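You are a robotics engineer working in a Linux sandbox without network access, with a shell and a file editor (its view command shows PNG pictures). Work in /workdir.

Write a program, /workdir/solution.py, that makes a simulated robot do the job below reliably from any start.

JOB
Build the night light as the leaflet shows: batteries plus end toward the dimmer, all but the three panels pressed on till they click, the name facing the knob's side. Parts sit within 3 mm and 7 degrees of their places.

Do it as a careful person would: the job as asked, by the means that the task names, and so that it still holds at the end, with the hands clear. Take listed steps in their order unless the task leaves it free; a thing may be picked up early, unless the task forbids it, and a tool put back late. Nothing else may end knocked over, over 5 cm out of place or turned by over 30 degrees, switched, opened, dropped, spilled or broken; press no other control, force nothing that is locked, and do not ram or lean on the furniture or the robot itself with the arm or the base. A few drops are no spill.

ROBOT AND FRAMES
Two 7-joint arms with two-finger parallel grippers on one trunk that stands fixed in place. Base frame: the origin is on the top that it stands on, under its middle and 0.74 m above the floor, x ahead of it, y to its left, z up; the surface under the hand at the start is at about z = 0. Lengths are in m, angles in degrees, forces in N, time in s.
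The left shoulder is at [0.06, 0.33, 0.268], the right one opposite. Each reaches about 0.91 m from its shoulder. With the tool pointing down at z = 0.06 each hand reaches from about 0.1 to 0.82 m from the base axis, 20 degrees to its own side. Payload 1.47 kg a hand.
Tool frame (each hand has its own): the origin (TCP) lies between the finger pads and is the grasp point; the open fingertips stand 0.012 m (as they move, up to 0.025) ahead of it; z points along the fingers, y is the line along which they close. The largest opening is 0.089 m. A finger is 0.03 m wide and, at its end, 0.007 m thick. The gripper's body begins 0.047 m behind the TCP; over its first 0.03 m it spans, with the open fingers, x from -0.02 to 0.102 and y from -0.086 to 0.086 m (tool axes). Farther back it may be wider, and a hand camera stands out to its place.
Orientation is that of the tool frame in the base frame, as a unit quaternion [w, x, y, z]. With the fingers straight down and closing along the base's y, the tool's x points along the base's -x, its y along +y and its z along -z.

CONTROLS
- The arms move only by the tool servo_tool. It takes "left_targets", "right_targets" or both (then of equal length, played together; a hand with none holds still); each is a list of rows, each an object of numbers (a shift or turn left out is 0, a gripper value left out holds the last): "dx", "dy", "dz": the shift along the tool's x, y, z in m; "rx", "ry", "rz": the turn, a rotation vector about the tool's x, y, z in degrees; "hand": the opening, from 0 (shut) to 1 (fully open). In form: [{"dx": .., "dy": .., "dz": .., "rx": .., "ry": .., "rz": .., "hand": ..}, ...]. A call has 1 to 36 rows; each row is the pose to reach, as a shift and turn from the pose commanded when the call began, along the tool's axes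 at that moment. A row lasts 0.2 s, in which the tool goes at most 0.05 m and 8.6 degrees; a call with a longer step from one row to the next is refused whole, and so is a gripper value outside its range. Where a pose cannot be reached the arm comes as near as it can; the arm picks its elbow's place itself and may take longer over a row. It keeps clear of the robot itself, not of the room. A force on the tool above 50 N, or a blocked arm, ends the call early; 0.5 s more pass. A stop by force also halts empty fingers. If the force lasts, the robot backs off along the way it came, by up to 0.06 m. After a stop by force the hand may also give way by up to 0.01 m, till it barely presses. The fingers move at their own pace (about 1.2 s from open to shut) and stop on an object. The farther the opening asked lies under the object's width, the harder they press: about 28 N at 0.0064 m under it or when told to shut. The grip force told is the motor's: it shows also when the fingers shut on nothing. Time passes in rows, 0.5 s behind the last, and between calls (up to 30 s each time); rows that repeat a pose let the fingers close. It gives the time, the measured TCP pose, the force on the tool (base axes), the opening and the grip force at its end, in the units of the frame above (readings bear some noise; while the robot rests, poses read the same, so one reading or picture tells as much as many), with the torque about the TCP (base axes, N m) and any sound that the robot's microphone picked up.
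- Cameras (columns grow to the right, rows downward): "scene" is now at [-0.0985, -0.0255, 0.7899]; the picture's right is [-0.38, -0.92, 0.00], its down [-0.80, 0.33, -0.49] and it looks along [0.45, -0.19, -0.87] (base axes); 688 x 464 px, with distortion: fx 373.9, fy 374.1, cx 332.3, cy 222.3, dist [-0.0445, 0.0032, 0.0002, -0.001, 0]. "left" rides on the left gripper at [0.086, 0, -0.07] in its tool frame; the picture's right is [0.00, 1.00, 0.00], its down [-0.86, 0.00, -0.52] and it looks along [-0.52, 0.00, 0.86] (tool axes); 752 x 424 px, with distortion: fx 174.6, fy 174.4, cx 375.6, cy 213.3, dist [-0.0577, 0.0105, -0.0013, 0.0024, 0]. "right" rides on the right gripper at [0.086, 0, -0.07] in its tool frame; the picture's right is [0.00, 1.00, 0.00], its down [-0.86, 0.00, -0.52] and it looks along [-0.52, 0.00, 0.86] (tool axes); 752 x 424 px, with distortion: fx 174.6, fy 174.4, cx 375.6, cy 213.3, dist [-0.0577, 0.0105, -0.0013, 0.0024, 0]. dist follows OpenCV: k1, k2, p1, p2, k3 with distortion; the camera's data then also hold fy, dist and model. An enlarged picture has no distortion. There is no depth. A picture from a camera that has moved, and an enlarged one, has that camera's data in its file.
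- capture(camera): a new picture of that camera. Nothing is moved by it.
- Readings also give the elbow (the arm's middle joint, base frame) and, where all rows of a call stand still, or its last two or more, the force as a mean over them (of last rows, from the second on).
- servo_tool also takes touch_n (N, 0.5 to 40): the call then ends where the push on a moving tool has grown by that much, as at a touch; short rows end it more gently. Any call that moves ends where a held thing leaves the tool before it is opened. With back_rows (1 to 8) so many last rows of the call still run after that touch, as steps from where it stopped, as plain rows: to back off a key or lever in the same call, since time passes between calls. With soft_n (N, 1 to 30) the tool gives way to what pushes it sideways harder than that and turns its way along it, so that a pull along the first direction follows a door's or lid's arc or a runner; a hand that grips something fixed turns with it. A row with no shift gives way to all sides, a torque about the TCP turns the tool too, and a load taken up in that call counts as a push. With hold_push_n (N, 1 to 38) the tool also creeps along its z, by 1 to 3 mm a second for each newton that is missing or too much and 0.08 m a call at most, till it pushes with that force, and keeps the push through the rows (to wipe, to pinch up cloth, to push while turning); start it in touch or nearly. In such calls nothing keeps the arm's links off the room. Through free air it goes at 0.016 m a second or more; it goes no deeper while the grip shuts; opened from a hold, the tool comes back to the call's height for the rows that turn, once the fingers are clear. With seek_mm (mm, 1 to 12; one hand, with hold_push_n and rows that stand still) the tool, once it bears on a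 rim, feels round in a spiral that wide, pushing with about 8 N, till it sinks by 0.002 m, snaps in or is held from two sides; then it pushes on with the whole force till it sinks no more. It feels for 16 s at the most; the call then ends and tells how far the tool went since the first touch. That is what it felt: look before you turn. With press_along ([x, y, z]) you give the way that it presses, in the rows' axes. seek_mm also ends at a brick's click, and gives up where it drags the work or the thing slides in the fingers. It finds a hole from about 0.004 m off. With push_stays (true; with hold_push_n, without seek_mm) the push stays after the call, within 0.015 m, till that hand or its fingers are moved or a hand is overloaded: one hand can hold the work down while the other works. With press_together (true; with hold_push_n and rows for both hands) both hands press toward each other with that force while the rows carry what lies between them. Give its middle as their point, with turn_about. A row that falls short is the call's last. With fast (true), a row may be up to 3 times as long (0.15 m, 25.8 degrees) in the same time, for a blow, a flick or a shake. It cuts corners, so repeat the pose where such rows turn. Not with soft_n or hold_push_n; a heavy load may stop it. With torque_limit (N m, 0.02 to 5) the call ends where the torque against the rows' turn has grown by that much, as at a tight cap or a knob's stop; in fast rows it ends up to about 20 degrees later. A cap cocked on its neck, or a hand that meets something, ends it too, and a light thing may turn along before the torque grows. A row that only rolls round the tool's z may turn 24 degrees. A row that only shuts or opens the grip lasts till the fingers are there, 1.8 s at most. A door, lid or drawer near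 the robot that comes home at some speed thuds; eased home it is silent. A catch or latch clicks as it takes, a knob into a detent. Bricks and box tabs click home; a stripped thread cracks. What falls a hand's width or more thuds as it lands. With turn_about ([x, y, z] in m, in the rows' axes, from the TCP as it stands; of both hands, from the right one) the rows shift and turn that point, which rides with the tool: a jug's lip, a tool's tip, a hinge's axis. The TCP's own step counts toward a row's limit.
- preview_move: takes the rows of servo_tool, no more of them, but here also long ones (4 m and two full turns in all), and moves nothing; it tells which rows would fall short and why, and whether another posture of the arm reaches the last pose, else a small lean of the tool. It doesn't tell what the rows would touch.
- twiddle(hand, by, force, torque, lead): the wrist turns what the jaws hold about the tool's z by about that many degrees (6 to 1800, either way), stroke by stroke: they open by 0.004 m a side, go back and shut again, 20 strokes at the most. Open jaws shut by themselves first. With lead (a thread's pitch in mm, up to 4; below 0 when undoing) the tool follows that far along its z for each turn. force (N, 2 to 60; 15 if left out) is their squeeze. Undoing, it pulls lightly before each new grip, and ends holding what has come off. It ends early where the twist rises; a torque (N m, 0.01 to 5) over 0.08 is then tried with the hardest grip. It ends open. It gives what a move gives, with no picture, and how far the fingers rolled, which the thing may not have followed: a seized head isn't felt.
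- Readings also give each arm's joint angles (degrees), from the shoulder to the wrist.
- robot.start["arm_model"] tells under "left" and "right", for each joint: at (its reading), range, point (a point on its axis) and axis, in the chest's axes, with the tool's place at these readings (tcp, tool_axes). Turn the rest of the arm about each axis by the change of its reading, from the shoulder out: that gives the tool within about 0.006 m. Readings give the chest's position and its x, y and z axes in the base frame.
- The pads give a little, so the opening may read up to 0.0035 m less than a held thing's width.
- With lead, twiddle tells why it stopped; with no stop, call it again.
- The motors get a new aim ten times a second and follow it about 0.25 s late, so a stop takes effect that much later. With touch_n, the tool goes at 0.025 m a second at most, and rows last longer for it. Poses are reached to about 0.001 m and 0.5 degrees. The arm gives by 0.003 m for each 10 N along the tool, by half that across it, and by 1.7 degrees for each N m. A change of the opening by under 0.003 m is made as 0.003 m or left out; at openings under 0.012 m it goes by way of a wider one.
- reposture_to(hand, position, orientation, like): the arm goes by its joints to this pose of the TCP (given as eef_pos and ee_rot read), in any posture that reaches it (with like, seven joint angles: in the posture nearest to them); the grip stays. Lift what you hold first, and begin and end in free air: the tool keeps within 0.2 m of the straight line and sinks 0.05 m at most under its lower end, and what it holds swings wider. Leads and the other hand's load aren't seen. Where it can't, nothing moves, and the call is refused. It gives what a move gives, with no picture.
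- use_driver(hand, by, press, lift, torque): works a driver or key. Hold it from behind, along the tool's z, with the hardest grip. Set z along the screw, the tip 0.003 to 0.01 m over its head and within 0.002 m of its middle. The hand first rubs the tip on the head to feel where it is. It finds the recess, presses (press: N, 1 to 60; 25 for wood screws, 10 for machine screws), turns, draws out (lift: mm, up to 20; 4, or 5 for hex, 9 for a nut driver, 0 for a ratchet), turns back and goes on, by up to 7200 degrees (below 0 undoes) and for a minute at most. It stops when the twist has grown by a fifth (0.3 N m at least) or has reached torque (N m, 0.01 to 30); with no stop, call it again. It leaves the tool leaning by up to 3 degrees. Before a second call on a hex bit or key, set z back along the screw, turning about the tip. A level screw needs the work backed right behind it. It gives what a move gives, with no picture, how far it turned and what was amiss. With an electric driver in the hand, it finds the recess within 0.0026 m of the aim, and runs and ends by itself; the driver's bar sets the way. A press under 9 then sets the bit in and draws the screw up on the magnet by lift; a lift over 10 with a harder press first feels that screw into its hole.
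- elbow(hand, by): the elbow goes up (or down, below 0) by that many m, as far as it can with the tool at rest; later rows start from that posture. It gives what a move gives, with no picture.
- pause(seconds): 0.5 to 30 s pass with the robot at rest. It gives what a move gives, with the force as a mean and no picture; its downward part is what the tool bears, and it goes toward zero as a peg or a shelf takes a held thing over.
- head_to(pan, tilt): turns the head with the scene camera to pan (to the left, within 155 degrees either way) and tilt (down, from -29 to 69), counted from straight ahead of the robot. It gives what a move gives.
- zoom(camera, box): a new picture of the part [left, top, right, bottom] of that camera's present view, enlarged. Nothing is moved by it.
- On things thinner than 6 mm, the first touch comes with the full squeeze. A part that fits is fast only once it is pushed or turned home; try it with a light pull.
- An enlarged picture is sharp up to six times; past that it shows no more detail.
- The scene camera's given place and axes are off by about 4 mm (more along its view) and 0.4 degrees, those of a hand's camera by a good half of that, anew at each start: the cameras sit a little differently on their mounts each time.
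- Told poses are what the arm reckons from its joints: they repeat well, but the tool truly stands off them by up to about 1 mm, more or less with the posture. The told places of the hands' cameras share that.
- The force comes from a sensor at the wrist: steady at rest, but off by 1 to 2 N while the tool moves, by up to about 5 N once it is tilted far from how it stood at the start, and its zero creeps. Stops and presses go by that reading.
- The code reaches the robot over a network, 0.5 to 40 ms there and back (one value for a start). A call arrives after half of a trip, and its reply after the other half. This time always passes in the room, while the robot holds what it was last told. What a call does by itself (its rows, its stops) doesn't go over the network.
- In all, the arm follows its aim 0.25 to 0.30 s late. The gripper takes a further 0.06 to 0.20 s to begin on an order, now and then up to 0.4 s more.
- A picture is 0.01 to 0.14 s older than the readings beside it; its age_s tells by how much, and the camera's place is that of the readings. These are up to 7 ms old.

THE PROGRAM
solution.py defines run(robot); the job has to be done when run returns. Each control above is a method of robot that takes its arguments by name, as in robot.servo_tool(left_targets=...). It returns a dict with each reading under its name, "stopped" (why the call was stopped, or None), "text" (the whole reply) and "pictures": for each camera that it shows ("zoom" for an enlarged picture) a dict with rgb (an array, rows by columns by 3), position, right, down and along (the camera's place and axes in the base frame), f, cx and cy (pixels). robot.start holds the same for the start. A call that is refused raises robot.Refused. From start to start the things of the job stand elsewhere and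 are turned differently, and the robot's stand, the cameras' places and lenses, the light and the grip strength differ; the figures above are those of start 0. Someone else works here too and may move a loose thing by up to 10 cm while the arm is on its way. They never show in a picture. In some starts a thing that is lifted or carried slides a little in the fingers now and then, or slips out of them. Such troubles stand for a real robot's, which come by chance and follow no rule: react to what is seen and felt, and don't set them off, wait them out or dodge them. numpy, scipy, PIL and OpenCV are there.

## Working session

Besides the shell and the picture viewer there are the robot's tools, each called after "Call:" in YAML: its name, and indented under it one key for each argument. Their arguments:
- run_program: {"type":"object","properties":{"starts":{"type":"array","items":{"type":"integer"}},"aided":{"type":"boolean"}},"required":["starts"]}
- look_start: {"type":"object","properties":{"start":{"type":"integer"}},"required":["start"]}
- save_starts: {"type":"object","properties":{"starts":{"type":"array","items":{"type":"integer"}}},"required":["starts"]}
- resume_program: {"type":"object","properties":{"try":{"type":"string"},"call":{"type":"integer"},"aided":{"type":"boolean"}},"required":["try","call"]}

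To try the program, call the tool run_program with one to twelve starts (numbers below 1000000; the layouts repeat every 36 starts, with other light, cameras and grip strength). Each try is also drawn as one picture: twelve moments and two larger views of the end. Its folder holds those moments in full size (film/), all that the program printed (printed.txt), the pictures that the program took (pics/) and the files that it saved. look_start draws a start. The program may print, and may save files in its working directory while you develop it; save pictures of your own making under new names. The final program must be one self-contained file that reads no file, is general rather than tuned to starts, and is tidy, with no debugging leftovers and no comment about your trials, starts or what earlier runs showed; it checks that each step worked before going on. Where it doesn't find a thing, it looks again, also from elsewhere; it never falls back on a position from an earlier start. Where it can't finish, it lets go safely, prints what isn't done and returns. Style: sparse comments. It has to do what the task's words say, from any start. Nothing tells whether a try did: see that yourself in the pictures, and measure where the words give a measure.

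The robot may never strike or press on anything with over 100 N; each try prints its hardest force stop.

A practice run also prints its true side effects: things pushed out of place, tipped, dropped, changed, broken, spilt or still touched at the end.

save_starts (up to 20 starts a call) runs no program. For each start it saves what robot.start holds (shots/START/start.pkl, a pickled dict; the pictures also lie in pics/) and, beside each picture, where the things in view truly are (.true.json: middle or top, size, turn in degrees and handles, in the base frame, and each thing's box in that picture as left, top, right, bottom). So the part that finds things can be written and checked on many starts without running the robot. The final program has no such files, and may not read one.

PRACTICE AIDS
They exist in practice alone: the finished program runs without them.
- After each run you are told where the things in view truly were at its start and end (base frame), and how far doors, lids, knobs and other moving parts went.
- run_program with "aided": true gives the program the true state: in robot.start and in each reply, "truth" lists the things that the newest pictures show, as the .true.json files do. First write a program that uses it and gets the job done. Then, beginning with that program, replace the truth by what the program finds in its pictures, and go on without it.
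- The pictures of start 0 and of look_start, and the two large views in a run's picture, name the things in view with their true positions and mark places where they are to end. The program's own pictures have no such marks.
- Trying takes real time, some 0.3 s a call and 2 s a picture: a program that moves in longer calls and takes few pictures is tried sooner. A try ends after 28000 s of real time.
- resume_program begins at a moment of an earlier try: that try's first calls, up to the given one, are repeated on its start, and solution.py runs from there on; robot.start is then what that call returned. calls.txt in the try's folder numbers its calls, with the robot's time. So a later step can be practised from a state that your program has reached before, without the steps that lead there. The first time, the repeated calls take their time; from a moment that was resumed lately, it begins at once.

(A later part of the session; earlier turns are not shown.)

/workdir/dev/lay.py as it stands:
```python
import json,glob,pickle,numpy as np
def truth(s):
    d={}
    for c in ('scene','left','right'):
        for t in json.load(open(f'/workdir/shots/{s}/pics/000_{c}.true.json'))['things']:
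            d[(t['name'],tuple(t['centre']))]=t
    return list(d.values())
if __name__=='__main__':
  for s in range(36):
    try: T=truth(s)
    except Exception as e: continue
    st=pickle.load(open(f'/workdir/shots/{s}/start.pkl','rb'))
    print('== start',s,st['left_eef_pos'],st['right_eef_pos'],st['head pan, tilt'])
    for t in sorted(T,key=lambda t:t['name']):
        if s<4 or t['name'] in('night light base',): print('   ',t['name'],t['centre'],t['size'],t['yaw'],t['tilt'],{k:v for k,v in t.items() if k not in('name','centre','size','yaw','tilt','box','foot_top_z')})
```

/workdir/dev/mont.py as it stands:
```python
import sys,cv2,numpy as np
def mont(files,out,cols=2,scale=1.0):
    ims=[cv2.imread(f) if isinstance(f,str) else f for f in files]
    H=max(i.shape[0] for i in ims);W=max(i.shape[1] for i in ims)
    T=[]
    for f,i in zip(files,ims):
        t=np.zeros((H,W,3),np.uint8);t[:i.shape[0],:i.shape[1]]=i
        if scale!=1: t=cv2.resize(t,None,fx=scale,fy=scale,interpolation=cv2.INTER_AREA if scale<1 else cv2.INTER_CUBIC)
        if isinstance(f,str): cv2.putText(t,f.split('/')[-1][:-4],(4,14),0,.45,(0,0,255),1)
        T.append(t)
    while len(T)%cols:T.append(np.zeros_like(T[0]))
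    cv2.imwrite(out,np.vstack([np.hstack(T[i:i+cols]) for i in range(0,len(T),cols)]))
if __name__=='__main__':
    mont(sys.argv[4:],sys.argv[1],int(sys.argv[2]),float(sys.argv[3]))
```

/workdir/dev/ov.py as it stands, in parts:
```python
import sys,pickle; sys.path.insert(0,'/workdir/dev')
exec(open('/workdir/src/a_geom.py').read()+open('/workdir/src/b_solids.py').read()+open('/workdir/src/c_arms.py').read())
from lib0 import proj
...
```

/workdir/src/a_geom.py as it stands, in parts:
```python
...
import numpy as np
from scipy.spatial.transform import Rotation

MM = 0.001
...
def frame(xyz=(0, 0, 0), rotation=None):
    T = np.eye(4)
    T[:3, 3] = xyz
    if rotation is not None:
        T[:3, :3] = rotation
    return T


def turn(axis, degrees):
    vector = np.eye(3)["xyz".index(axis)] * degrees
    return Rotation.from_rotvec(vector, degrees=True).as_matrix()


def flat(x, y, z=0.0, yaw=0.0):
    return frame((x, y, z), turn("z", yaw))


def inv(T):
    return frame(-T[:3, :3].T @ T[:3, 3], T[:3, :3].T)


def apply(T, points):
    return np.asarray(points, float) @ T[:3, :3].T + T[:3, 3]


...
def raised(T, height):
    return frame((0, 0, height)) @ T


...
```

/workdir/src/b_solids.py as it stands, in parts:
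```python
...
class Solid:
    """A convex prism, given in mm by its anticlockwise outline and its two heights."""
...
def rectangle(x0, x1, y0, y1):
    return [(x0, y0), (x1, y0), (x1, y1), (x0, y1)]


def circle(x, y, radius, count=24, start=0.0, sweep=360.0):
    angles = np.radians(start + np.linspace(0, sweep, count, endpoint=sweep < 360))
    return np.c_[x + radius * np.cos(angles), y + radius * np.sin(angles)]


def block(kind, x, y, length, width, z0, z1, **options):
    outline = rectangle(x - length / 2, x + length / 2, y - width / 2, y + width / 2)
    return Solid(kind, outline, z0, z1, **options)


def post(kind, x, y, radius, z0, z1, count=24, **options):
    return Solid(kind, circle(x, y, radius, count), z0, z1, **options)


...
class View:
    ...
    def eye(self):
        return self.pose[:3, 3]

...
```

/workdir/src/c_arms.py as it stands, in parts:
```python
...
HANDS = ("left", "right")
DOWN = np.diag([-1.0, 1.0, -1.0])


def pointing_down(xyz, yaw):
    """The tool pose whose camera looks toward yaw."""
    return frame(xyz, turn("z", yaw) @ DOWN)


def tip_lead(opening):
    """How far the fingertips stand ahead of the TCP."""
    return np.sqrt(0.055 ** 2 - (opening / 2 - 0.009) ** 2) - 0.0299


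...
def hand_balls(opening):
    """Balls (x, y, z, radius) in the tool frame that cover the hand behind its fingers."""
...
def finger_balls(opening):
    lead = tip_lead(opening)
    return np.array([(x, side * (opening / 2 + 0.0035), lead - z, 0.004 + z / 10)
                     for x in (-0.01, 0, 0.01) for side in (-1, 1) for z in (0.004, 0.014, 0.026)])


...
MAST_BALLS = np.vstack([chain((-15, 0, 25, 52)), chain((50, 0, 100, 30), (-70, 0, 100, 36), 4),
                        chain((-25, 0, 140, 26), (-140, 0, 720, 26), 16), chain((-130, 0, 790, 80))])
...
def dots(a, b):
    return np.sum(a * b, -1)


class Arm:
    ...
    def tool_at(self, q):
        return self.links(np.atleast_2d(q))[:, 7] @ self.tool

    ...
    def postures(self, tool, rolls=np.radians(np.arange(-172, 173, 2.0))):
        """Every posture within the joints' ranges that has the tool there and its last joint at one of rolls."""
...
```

View /workdir/pics/m.png

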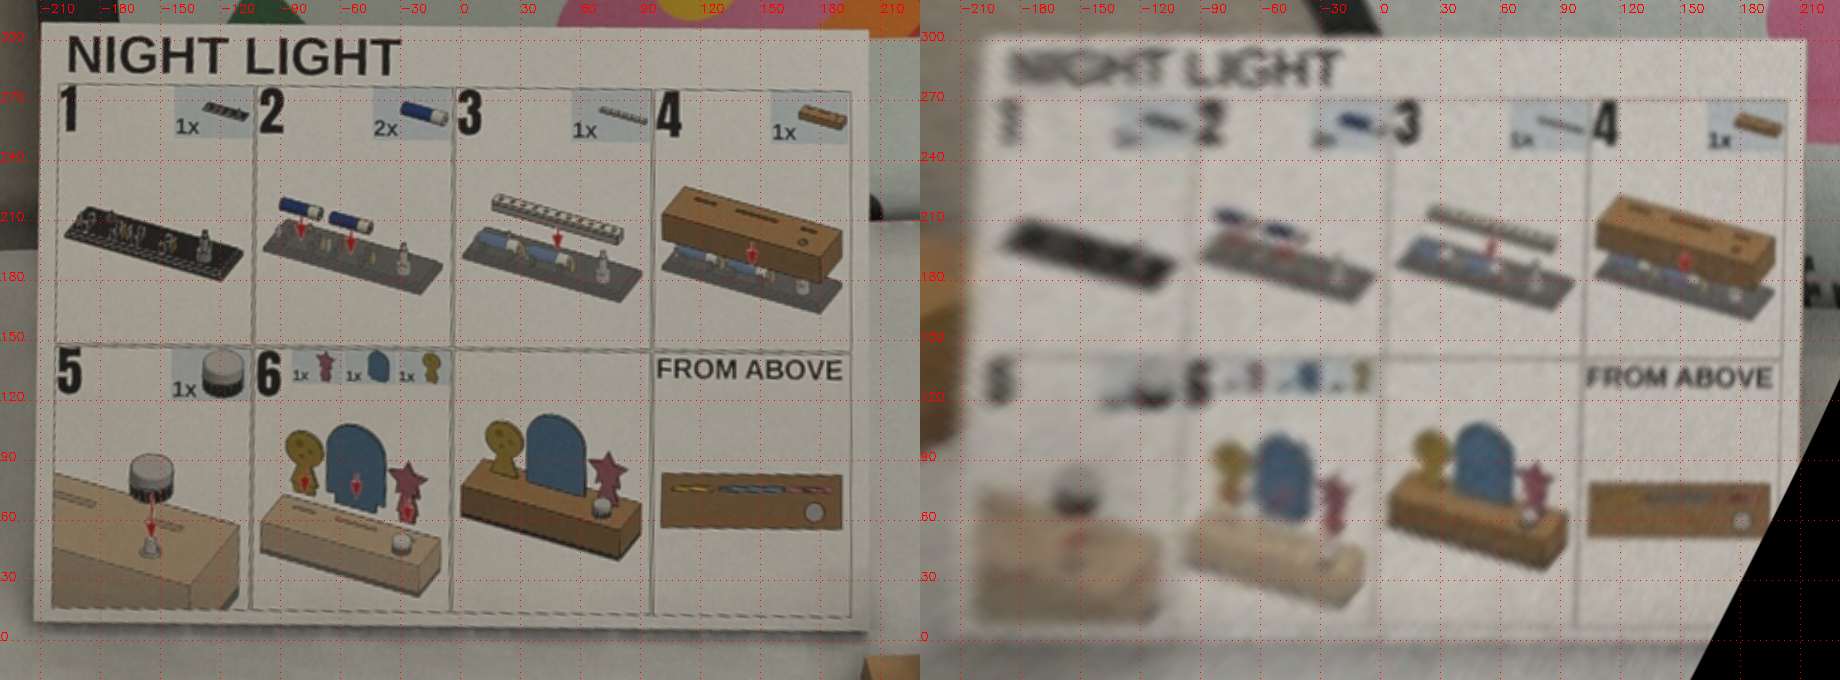

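```bash
cd /workdir && cat > src/d_parts.py <<'EOF'


# ---------------------------------------------------------------- the things of the job
# Each has its origin under its middle. On the base x points to the dimmer and -y to the knob's side.

CELL_PLACES, CELL_ROW, SLOT_ROW, DIMMER = (-60.2, 1.8), -11, 13, (68, -11)
SLOTS = {"moon": (-64, 27.4), "name": (0, 51.4), "star": (64, 19.4)}
CELLS, PANELS = ("first battery", "second battery"), ("star", "name", "moon")
LYING = frame((0, 0, 7 * MM), turn("y", 90))
UPRIGHT = frame(rotation=turn("x", 90))
SHEET = frame((0, -95 * MM, 2 * MM), turn("x", 62))


def base_solids():
    solids = [block("black", 0, 0, 196, 58, 2.5, 7, pitch=3), block("black", 0, 0, 187, 49, 7, 13, edges=False)]
    for x in (-60, 60):
        solids += [post("black", x, SLOT_ROW, 4.5, 13, 17, 12, edges=False),
                   post("skip", x, SLOT_ROW, 2.3, 17, 22.5, 12, edges=False)]
    for x in CELL_PLACES:
        solids += [block("steel", x - 27.7, CELL_ROW, 1.6, 9.6, 26, 26.3, pitch=1.5),
                   block("brass", x + 27.7, CELL_ROW, 1.6, 9.6, 26, 26.3, pitch=1.5),
                   block("print", x - 9.53, CELL_ROW, 3, 0.9, 13, 13.05, pitch=1),
                   block("print", x + 9.53, CELL_ROW, 3.3, 0.9, 13, 13.05, pitch=1),
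                   block("print", x + 9.53, CELL_ROW, 0.9, 3.3, 13, 13.05, pitch=1)]
        solids += [block("black", x + dx, CELL_ROW + dy, 6, 3, 13, 25, edges=False)
                   for dx in (-17.5, 17.5) for dy in (-8.9, 8.9)]
    return solids + [post("black", *DIMMER, 8, 13, 24.5, edges=False), post("steel", *DIMMER, 8, 24.5, 24.8),
                     post("skip", *DIMMER, 4.5, 24.8, 43.5, 12, edges=False),
                     post("skip", *DIMMER, 3, 43.5, 52, 12, edges=False)]


def cell_solids():
    return [post("cell", 0, 0, 7, -24.4, 10.25, 32, place=LYING), post("white", 0, 0, 7, 10.25, 24.4, 32, place=LYING),
            post("skip", 0, 0, 2.5, 24.4, 25.7, 8, place=LYING, edges=False)]


def strip_solids():
    return [block("white", 0, 0, 156, 14, 0, 13.2)] + [
        block("led", 14 * i, 0, 4.35, 4.35, 13.2, 13.6, pitch=1.5) for i in range(-5, 6)]


def cover_solids():
    return [block("wood", 0, 0, 196, 58, 0, 36, pitch=3), post("hole", *DIMMER, 5.6, 36, 36.02)] + [
        block("hole", x, SLOT_ROW, length, 5, 36, 36.02, pitch=1.5) for x, length in SLOTS.values()]


def knob_solids():
    return [post("black", 0, 0, 10.6, 0, 8), post("steel", 0, 0, 10.5, 8, 17)]


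def panel_solids(kind, slot, outlines):
    tab = rectangle(0.7 - slot / 2, slot / 2 - 0.7, 0, 12)
    return [Solid(kind, outline, -2, 2, UPRIGHT) for outline in [tab, *outlines]]


def star_outlines():
    inner, outer = circle(0, 56, 12, 5, 54), circle(0, 56, 25, 5, 90)
    return [[(-13, 12), (13, 12), (7, 39), (-7, 39)], [(-7, 39), (7, 39), (7, 50), (-7, 50)], inner] + [
        [inner[i], outer[i], inner[(i + 1) % 5]] for i in range(5)]


SOLIDS = {
    "base": base_solids(), **dict.fromkeys(CELLS, cell_solids()), "strip": strip_solids(),
    "cover": cover_solids(), "knob": knob_solids(),
    "star": panel_solids("pink", SLOTS["star"][1], star_outlines()),
    "name": panel_solids("sky", SLOTS["name"][1], [[(-36, 12), (36, 12), *circle(0, 74, 36, 19, 0, 180)]]),
    "moon": panel_solids("yellow", SLOTS["moon"][1], [[(-17, 12), (17, 12), (8.5, 38), (-8.5, 38)], circle(0, 59, 23, 32)]),
    "stand": [block("wood", 0, 0, 260, 50, 0, 17, pitch=4)],
    "board": [block("wood", 0, 0, 90, 100, 0, 6, pitch=4)],
    "leaflet": [block("skip", 0, 148.5, 420, 297, -2, 0, place=SHEET, edges=False)],
}


def box(length, width, z0, z1, x=0, y=0, place=np.eye(4)):
    """A box given in mm, as the pose of its middle and its half sizes."""
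    return place @ frame(np.array([x, y, (z0 + z1) / 2]) * MM), np.array([length, width, z1 - z0]) / 2 * MM


# The leaflet's second box stands for its prop and for the wall behind it.
BULK = {
    "base": [box(196, 58, 0, 27), box(16, 16, 0, 52, *DIMMER)], **dict.fromkeys(CELLS, [box(51, 14, 0, 14)]),
    "strip": [box(156, 14, 0, 14)], "cover": [box(196, 58, 0, 36)], "knob": [box(21, 21, 0, 17)],
    "star": [box(48, 4, 0, 81)], "name": [box(72, 4, 0, 110)], "moon": [box(46, 4, 0, 82)],
    "stand": [box(260, 50, 0, 17)], "board": [box(90, 100, 0, 6)],
    "leaflet": [box(420, 297, -40, 0, y=148.5, place=SHEET), box(2400, 400, 0, 2000, y=275)],
}


def seat(x, y, z):
    return frame(np.array([x, y, z]) * MM)


SEATS = {
    **{name: seat(x, CELL_ROW, 17) for name, x in zip(CELLS, CELL_PLACES)},
    "strip": seat(0, SLOT_ROW, 17.2), "cover": seat(0, 0, 8), "knob": seat(*DIMMER, 45),
    **{name: seat(SLOTS[name][0], SLOT_ROW, 32) for name in PANELS},
}
EOF
cat > src/e_room.py <<'EOF'


# ---------------------------------------------------------------- planning free ways

def other(hand):
    return HANDS[1 - HANDS.index(hand)]


def balls_round(name):
    """Balls that cover a part, in its own frame."""
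    pose, half = BULK[name][0]
    cell = max(2 * half.min(), 0.012)
    counts = np.ceil(2 * half / cell - 0.1).astype(int)
    grid = itertools.product(*[((np.arange(n) + 0.5) / n * 2 - 1) * h for n, h in zip(counts, half)])
    centres = apply(pose, list(grid))
    return np.c_[centres, np.full(len(centres), 0.85 * np.linalg.norm(half / counts))]


def ball_gaps(centres, radii, other_centres, other_radii):
    """For each posture, the least gap between two sets of balls."""
    squares = dots(centres, centres)[..., None] + dots(other_centres, other_centres)[..., None, :]
    squares = squares - 2 * centres @ np.swapaxes(other_centres, -1, -2)
    return (np.sqrt(np.maximum(squares, 0)) - radii[:, None] - other_radii).min((1, 2))


def box_gaps(centres, radii, boxes):
    gaps = np.full(len(centres), 1.0)
    for pose, half in boxes:
        out = np.abs(apply(inv(pose), centres)) - half
        distance = np.linalg.norm(np.maximum(out, 0), axis=-1) + np.minimum(out.max(-1), 0)
        gaps = np.minimum(gaps, (distance - radii).min(1))
    return gaps


def awkwardness(q):
    degrees = np.degrees(np.abs(q))
    return (degrees[:, 2] + 2 * degrees[:, 4] + 12 * np.maximum(degrees[:, 6] - 156, 0)
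            + 12 * np.maximum(degrees[:, 3] - 170, 0) + 1000 * (q[:, 5] < 0)) / 100


class Room:
    """What stands where, as far as it is known, and how clear of it an arm can move."""

    def __init__(self, arms):
        self.arms = arms
        self.poses, self.posture, self.opening = {}, {}, {}
        self.load = dict.fromkeys(HANDS)
        self.random = np.random.default_rng(0)

    def boxes(self, ignore=()):
        return [(pose @ place, half) for name, pose in self.poses.items() if name not in ignore
                for place, half in BULK[name]]

    def hand_bulk(self, opening, load):
        balls = [hand_balls(opening), finger_balls(opening)]
        if load:
            part = balls_round(load[0])
            balls.append(np.c_[apply(load[1], part[:, :3]), part[:, 3]])
        return np.vstack(balls)

    def bulk(self, hand, q, opening, load):
        """The centres for each posture, the radii and the link of all balls of an arm; 8 is the fingers and load."""
        arm, balls = self.arms[hand], self.hand_bulk(opening, load)
        tool = arm.tool_at(q)
        carried = balls[:, :3] @ np.swapaxes(tool[:, :3, :3], 1, 2) + tool[:, None, :3, 3]
        link = np.where(np.arange(len(balls)) < len(hand_balls(opening)), 7, 8)
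        return (np.concatenate([arm.balls(q), carried], 1), np.r_[arm.ball_radius, balls[:, 3]],
                np.r_[arm.ball_link, link])

    def standing(self, hand, q=None):
        centres, radii, _ = self.bulk(hand, self.posture[hand] if q is None else q, self.opening[hand], self.load[hand])
        return np.c_[centres[0], radii]

    def clearance(self, hand, q, opening, load=None, touching=None, partner=None):
        """The least gap for each posture. With touching, fingers and load may meet the table and those things."""
        centres, radii, link = self.bulk(hand, q, opening, load)
        robot = np.vstack([MAST_BALLS, self.standing(other(hand), partner)])
        body, tips = (link > 1) & (link < 8), link == 8
        gaps = [ball_gaps(centres[:, link > 0], radii[link > 0], robot[:, :3], robot[:, 3]),
                box_gaps(centres[:, body], radii[body], self.boxes()),
                box_gaps(centres[:, tips], radii[tips], self.boxes(touching or ())) + (0.008 if touching else 0),
                (centres[..., 2] - radii)[:, body if touching else link > 1].min(1)]
        for far, near in ((link >= 5, link <= 2), (link >= 7, link <= 4), (link == 4, link <= 1)):
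            gaps.append(ball_gaps(centres[:, far], radii[far], centres[:, near], radii[near]))
        return np.min(gaps, 0)

    def easy_postures(self, hand, tool):
        q = self.arms[hand].postures(tool)
        cost = awkwardness(q)
        order = np.argsort(cost)
        order = order[cost[order] < 2.2]
        return q[np.r_[order[:2], order[2::3]][:9]]

    def posture_near(self, hand, tool, q):
        found = self.arms[hand].postures(tool, q[6] + np.radians(np.arange(-12, 12.1, 1)))
        steps = np.abs(found - q) @ (0.3, 1, 0.3, 1, 1, 1, 2)
        return found[steps.argmin()] if len(found) and np.abs(found - q)[steps.argmin()].max() < 1.0 else None

    def rest_postures(self, hand):
        """Postures with the hand high over its own shoulder."""
        inward = -90 * np.sign(self.arms[hand].shoulder[1]) * self.arms[hand].sense
        return np.radians([(inward + swing, lean, 0, 45 - lean / 2, 0, 135 - lean / 2, 0)
                           for swing in (0, 35, -35, 70, -70) for lean in (-20, -44, 0)])

    def way(self, hand, goal):
        """Postures to pass on the way to goal, or None."""
        start, state = self.posture[hand], (self.opening[hand], self.load[hand])
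        ends = self.clearance(hand, np.array([start, goal]), *state)
        for margin in (0.03, 0.015, 0.005):
            def free(a, b):
                q = np.linspace(a, b, int(np.abs(b - a) @ JOINT_REACH / 0.025) + 2)
                slack = [gap - 0.002 + 0.12 * np.abs(q - end) @ JOINT_REACH for end, gap in zip((start, goal), ends)]
                return np.all(self.clearance(hand, q, *state) >= np.minimum(margin, np.minimum(*slack)))

            found = [goal] if free(start, goal) else self.search(hand, start, goal, free, margin)
            if found:
                return found
        return None

    def search(self, hand, start, goal, free, margin):
        """The shortest free way through a net of raised and random postures, checked as it is needed."""
        nodes = [start, goal]
        for q, height in itertools.product((start, goal), (0.05, 0.12, 0.22)):
            lifted = self.posture_near(hand, raised(self.arms[hand].tool_at(q)[0], height), q)
            nodes += [] if lifted is None else [lifted]
        low, high = np.minimum(start, goal) - 0.5, np.maximum(start, goal) + 0.5
        q = self.random.uniform(low, high, (160, 7))
        q[:, 1], q[:, 3] = self.random.uniform((-0.9, 0.8), (0.8, 2.8), (160, 2)).T
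        q[:, 2], q[:, 4], q[:, 5], q[:, 6] = 0, 0, np.pi - q[:, 1] - q[:, 3], np.clip(q[:, 6], -2.8, 2.8)
        q = q[(q[:, 5] > 0.1) & (q[:, 5] < 2.8) & (np.abs(q[:, 0]) < 2.9)]
        q = q[self.clearance(hand, q, self.opening[hand], self.load[hand]) > margin + 0.01]
        nodes = np.vstack([nodes, q[:50]])
        lengths, checked = np.abs(nodes[:, None] - nodes) @ JOINT_REACH + 0.1, set()
        for _ in range(120):
            before = shortest_path(lengths, indices=0, return_predecessors=True)[1]
            if before[1] < 0:
                break
            route = [1]
            while route[0]:
                route.insert(0, before[route[0]])
            for a, b in zip(route, route[1:]):
                if (a, b) not in checked and not free(nodes[a], nodes[b]):
                    lengths[a, b] = lengths[b, a] = 0
                    break
                checked.add((a, b))
            else:
                return list(nodes[route[1:]])
        return None
EOF
python3 - <<'EOF'
s=open('/workdir/src/a_geom.py').read()
s=s.replace("from scipy.spatial","from scipy.sparse.csgraph import shortest_path\nfrom scipy.spatial")
open('/workdir/src/a_geom.py','w').write(s)
s=open('/workdir/src/c_arms.py').read()
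s=s.replace("DOWN = np.diag([-1.0, 1.0, -1.0])\n","DOWN = np.diag([-1.0, 1.0, -1.0])\nJOINT_REACH = np.array([0.5, 0.5, 0.35, 0.4, 0.25, 0.25, 0.1])\n")
open('/workdir/src/c_arms.py','w').write(s)
EOF
cat > dev/env.py <<'EOF'
import sys,glob,pickle,time,json; sys.path.insert(0,'/workdir/dev')
for _f in sorted(glob.glob('/workdir/src/*.py')): exec(compile(open(_f).read(),_f,'exec'))
from lay import truth
from mont import mont
np.set_printoptions(precision=2,suppress=True,linewidth=170)
NAMES={'night light base':'base','wooden cover':'cover','white light strip':'strip','dimmer knob':'knob','pink star panel':'star','yellow moon panel':'moon','blue name panel':'name','panel stand':'stand','battery board':'board','leaflet':'leaflet'}
def true_poses(T):
    P={}; cells=list(CELLS)
    for t in T:
        n=cells.pop(0) if t['name']=='battery' else NAMES.get(t['name'])
        if n: P[n]=flat(*t['centre'][:2],0.006 if n in CELLS else 0.005 if n in PANELS else 0,t['yaw'])
    return P
def start_of(s): return pickle.load(open(f'/workdir/shots/{s}/start.pkl','rb'))
def room_of(s):
    st=start_of(s); R=Room({h:Arm(st['arm_model'][h],np.array(st['chest position'])) for h in HANDS}); R.poses=true_poses(truth(s))
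    for h in HANDS: R.posture[h]=np.radians(st[h+'_joint angles']); R.opening[h]=.089
    return R
EOF
cat > dev/feas.py <<'EOF'
from env import *
GR={CELLS[0]:(4,.026,(0,)),CELLS[1]:(4,.026,(0,)),'strip':(7.7,.026,(0,)),'cover':(18,.072,(0,)),'knob':(4,.034,(0,)),'star':(51,.018,(0,)),'name':(78,.018,(0,)),'moon':(52,.018,(0,))}
def best(R,h,T,op,touch,hover=.06):
    out=-1
    Q=R.easy_postures(h,T)
    if not len(Q): return -1,None
    rests=R.rest_postures(other(h))
    c=np.max([R.clearance(h,Q,op,None,touch,p) for p in rests[[0,1,3,6]]],0)
    c2=np.minimum(c,.03)-.004*awkwardness(Q)
    i=c2.argmax(); return c[i],Q[i]
for s in range(36):
    R=room_of(s); t0=time.time(); line=f'{s:2d} '
    sc=[R.clearance(h,R.posture[h][None],.089)[0] for h in HANDS]
    ways=[]
    for h in HANDS:
        Q=R.rest_postures(h); c=R.clearance(h,Q,.089); i=np.argmax(np.minimum(c,.04)); w=R.way(h,Q[i]); ways.append((int(i),len(w) if w else None)); R.posture[h]=Q[i]
    line+=f'start {sc[0]*1e3:3.0f} {sc[1]*1e3:3.0f} {ways} | '; built=['base']
    for n in [*CELLS,'strip','cover','knob',*PANELS]:
        z,op,_=GR[n]; res={}
        for h in HANDS:
            yaws=range(0,360,30) if n=='knob' else (0,180)
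            G=[pointing_down((0,0,z*MM+tip_lead(op-.012)),y) for y in yaws]
            a=[best(R,h,R.poses[n]@g,op,[n,'board','stand'][:3 if n in (*CELLS,*PANELS) else 1])[0] for g in G]
            b=[best(R,h,R.poses['base']@SEATS[n]@g,op,built+[n])[0] for g in G]
            if n in('knob','strip','star'): res[h]=(max(a),max(b))
            else: k=np.argmax(np.minimum(a,b)); res[h]=(a[k],b[k])
        h=max(res,key=lambda h:min(res[h])); m=min(res[h])
        line+=f'{n[:2]}:{h[0]}{m*1e3:3.0f} ' if m>.008 else f'{n[:2]}:!!{[(k[0],round(v[0]*1e3),round(v[1]*1e3)) for k,v in res.items()]} '
        R.poses[n]=R.poses['base']@SEATS[n]; built.append(n)
    print(line,f'{time.time()-t0:.1f}s',flush=True)
EOF
cd dev && python3 feas.py
```

```text
 0 start 171 153 [(0, 1), (0, 1)] | fi:l 28 se:l 28 st:l 29 co:!![('l', -1000, 39), ('r', 24, -1000)] kn:l 26 st:r 11 na:r  9 mo:r 11  0.9s
 1 start 166 145 [(0, 1), (0, 1)] | fi:l 28 se:r 28 st:r 29 co:!![('l', -1000, 39), ('r', -1000, 39)] kn:!![('l', -6, 36), ('r', -6, -1000)] st:r 11 na:r  9 mo:r 11  0.9s
 2 start 167 128 [(0, 1), (0, 1)] | fi:l 28 se:l 28 st:l 29 co:l 24 kn:r 26 st:l 11 na:r  9 mo:!![('l', -1000, 17), ('r', 11, -1000)]  1.0s
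 3 start  37 170 [(0, 1), (0, 1)] | fi:!![('l', -12, 29), ('r', -12, 29)] se:l 28 st:l 21 co:l 24 kn:r 26 st:r 11 na:r  9 mo:r 11  1.0s
 4 start 175 170 [(0, 1), (0, 1)] | fi:l 28 se:l 28 st:l 29 co:!![('l', -1000, 39), ('r', -1000, 39)] kn:l 26 st:r 11 na:r  9 mo:r 11  1.0s
 5 start 166 126 [(0, 1), (0, 1)] | fi:r 28 se:l 28 st:l 29 co:l 24 kn:r 23 st:l 11 na:r  9 mo:l 11  1.2s
 6 start 174 169 [(0, 1), (0, 1)] | fi:r 28 se:r 28 st:l 29 co:!![('l', -1000, 39), ('r', -1000, 39)] kn:r 26 st:r 11 na:r  9 mo:r 11  1.1s
 7 start  56 106 [(0, 1), (0, 1)] | fi:!![('l', -5, 29), ('r', -5, 26)] se:l 28 st:l 29 co:!![('l', -1000, 39), ('r', -1000, -1000)] kn:l 26 st:r 11 na:r  9 mo:r 11  0.9s
 8 start 174 115 [(0, 1), (0, 1)] | fi:r 28 se:r 28 st:l 29 co:l 24 kn:l 26 st:r 11 na:r  9 mo:r 11  1.1s
 9 start 107 165 [(0, 1), (0, 1)] | fi:l 28 se:l 28 st:r 29 co:l 24 kn:l 26 st:r 11 na:r  9 mo:r 11  1.1s
10 start 173 171 [(0, 1), (0, 1)] | fi:l 28 se:l 28 st:l 29 co:!![('l', -1000, 39), ('r', -1000, -1000)] kn:!![('l', 26, -7), ('r', 26, -1000)] st:!![('l', -1000, 14), ('r', 11, -1000)] na:r  9 mo:r 11  0.8s
11 start 175 167 [(0, 1), (0, 1)] | fi:l 28 se:l 28 st:l 29 co:!![('l', -1000, 35), ('r', -1000, 35)] kn:l 26 st:l 11 na:r  9 mo:r 11  1.0s
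12 start 134 155 [(0, 1), (0, 1)] | fi:r 28 se:l 28 st:l 29 co:l 24 kn:!![('l', -1000, 1), ('r', 26, -1000)] st:l 11 na:r  9 mo:r 11  0.8s
13 start 100 173 [(0, 1), (0, 1)] | fi:l 15 se:l 28 st:l 29 co:r 24 kn:!![('l', 4, 36), ('r', -1000, 36)] st:l 11 na:l  9 mo:l 11  1.0s
14 start  99  99 [(0, 1), (0, 1)] | fi:r 28 se:r  8 st:r 29 co:l  8 kn:r 26 st:l 11 na:r  9 mo:l 11  1.2s
15 start 178 155 [(0, 1), (0, 1)] | fi:r 28 se:l 28 st:r 29 co:l 24 kn:l 26 st:r 11 na:r  9 mo:r 11  1.1s
16 start  55 148 [(0, 1), (0, 1)] | fi:l 28 se:l 28 st:r 29 co:l 12 kn:r 26 st:l 11 na:r  9 mo:r 11  1.0s
17 start   3  78 [(0, 1), (0, 2)] | fi:l 28 se:l 28 st:r 29 co:!![('l', -1000, 39), ('r', -1000, 39)] kn:l 26 st:r 11 na:r  9 mo:r 11  1.1s
18 start  63  73 [(0, 1), (0, 1)] | fi:r 28 se:l 28 st:r 29 co:l 11 kn:r 26 st:r 11 na:r  9 mo:r 11  1.1s
19 start 143  85 [(0, 1), (0, 1)] | fi:r 28 se:l 28 st:!![('l', -1000, 29), ('r', -1000, 29)] co:l 24 kn:r 26 st:l 11 na:r  9 mo:r 11  1.0s
20 start 104 168 [(0, 1), (0, 1)] | fi:l 28 se:l 28 st:l 29 co:r 24 kn:l 26 st:r 11 na:r  9 mo:r 11  1.0s
21 start 174 131 [(0, 1), (0, 1)] | fi:r 28 se:r 28 st:r 29 co:!![('l', -1000, 39), ('r', -1000, 39)] kn:r 26 st:r 11 na:r  9 mo:r 11  1.0s
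22 start 169 164 [(0, 1), (0, 1)] | fi:r 28 se:r 28 st:r 29 co:!![('l', -1000, 39), ('r', -1000, 39)] kn:r 26 st:l 11 na:r  9 mo:l 11  1.0s
23 start -72 156 [(2, 1), (3, 3)] | fi:l 14 se:l 28 st:!![('l', -1000, 29), ('r', -2, 29)] co:r 24 kn:l 26 st:r 11 na:r  9 mo:l 11  2.6s
24 start 119 130 [(0, 1), (0, 1)] | fi:l 28 se:l 28 st:r 29 co:!![('l', -1000, 39), ('r', -1000, 39)] kn:r 26 st:r 11 na:r  9 mo:r 11  1.1s
25 start 166 121 [(0, 1), (0, 1)] | fi:r 28 se:r 28 st:l 29 co:l 24 kn:l 26 st:r 11 na:r  9 mo:r 11  1.1s
26 start 154  98 [(0, 1), (0, 1)] | fi:r 28 se:r 28 st:r 29 co:r 24 kn:r 26 st:r 11 na:r  9 mo:l 11  1.0s
27 start  92 163 [(0, 2), (0, 1)] | fi:r 28 se:r 28 st:l 29 co:l 24 kn:!![('l', -1000, 36), ('r', -2, 36)] st:r 11 na:r  9 mo:l 11  1.0s
28 start 117 171 [(0, 1), (0, 1)] | fi:r 28 se:l 28 st:l 29 co:l 24 kn:r 26 st:r 11 na:r  9 mo:r 11  1.1s
29 start 178  69 [(0, 1), (0, 1)] | fi:l 28 se:l 28 st:r 29 co:!![('l', -1000, 39), ('r', -1000, 39)] kn:r 26 st:r 11 na:r  9 mo:r 11  1.0s
30 start 125 125 [(0, 1), (0, 1)] | fi:!![('l', 3, 29), ('r', 3, 29)] se:r 28 st:l 29 co:l 24 kn:l 26 st:r 11 na:r  9 mo:r 11  1.1s
31 start 127 127 [(0, 1), (0, 1)] | fi:r 28 se:r 28 st:r 29 co:l 24 kn:r 26 st:r 11 na:r  9 mo:r 11  1.1s
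32 start 160 169 [(0, 1), (0, 1)] | fi:l 28 se:r 28 st:r 29 co:r 24 kn:l 26 st:l 11 na:r  9 mo:l 11  1.1s
33 start 134 148 [(0, 1), (0, 1)] | fi:l 26 se:l 28 st:l 29 co:l 24 kn:l 26 st:l 11 na:r  9 mo:l 11  1.1s
34 start 152 146 [(0, 1), (0, 1)] | fi:r 28 se:r 28 st:r 25 co:l 24 kn:r 26 st:l 11 na:r  9 mo:l 11  1.1s
35 start 101  48 [(0, 1), (0, 1)] | fi:r 28 se:l 28 st:r 29 co:l 24 kn:l 26 st:r 11 na:r  9 mo:r 11  1.1s
```

```bash
cd /workdir; wc -l src/*.py dev/*.py exp/*.py
```

```text
   65 src/a_geom.py
  248 src/b_solids.py
  125 src/c_arms.py
   97 src/d_parts.py
  148 src/e_room.py
    3 dev/build.py
   17 dev/env.py
   30 dev/feas.py
   15 dev/lay.py
   76 dev/lib0.py
   22 dev/m_base.py
   46 dev/m_rest.py
   52 dev/meas.py
   14 dev/mont.py
   15 dev/ortho.py
   31 dev/ov.py
   31 dev/plotlay.py
   11 dev/t_ik.py
   65 exp/common.py
   27 exp/e1.py
   25 exp/e2.py
   16 exp/e3.py
   28 exp/e4.py
   30 exp/e5.py
   29 exp/e6.py
 1266 total
```

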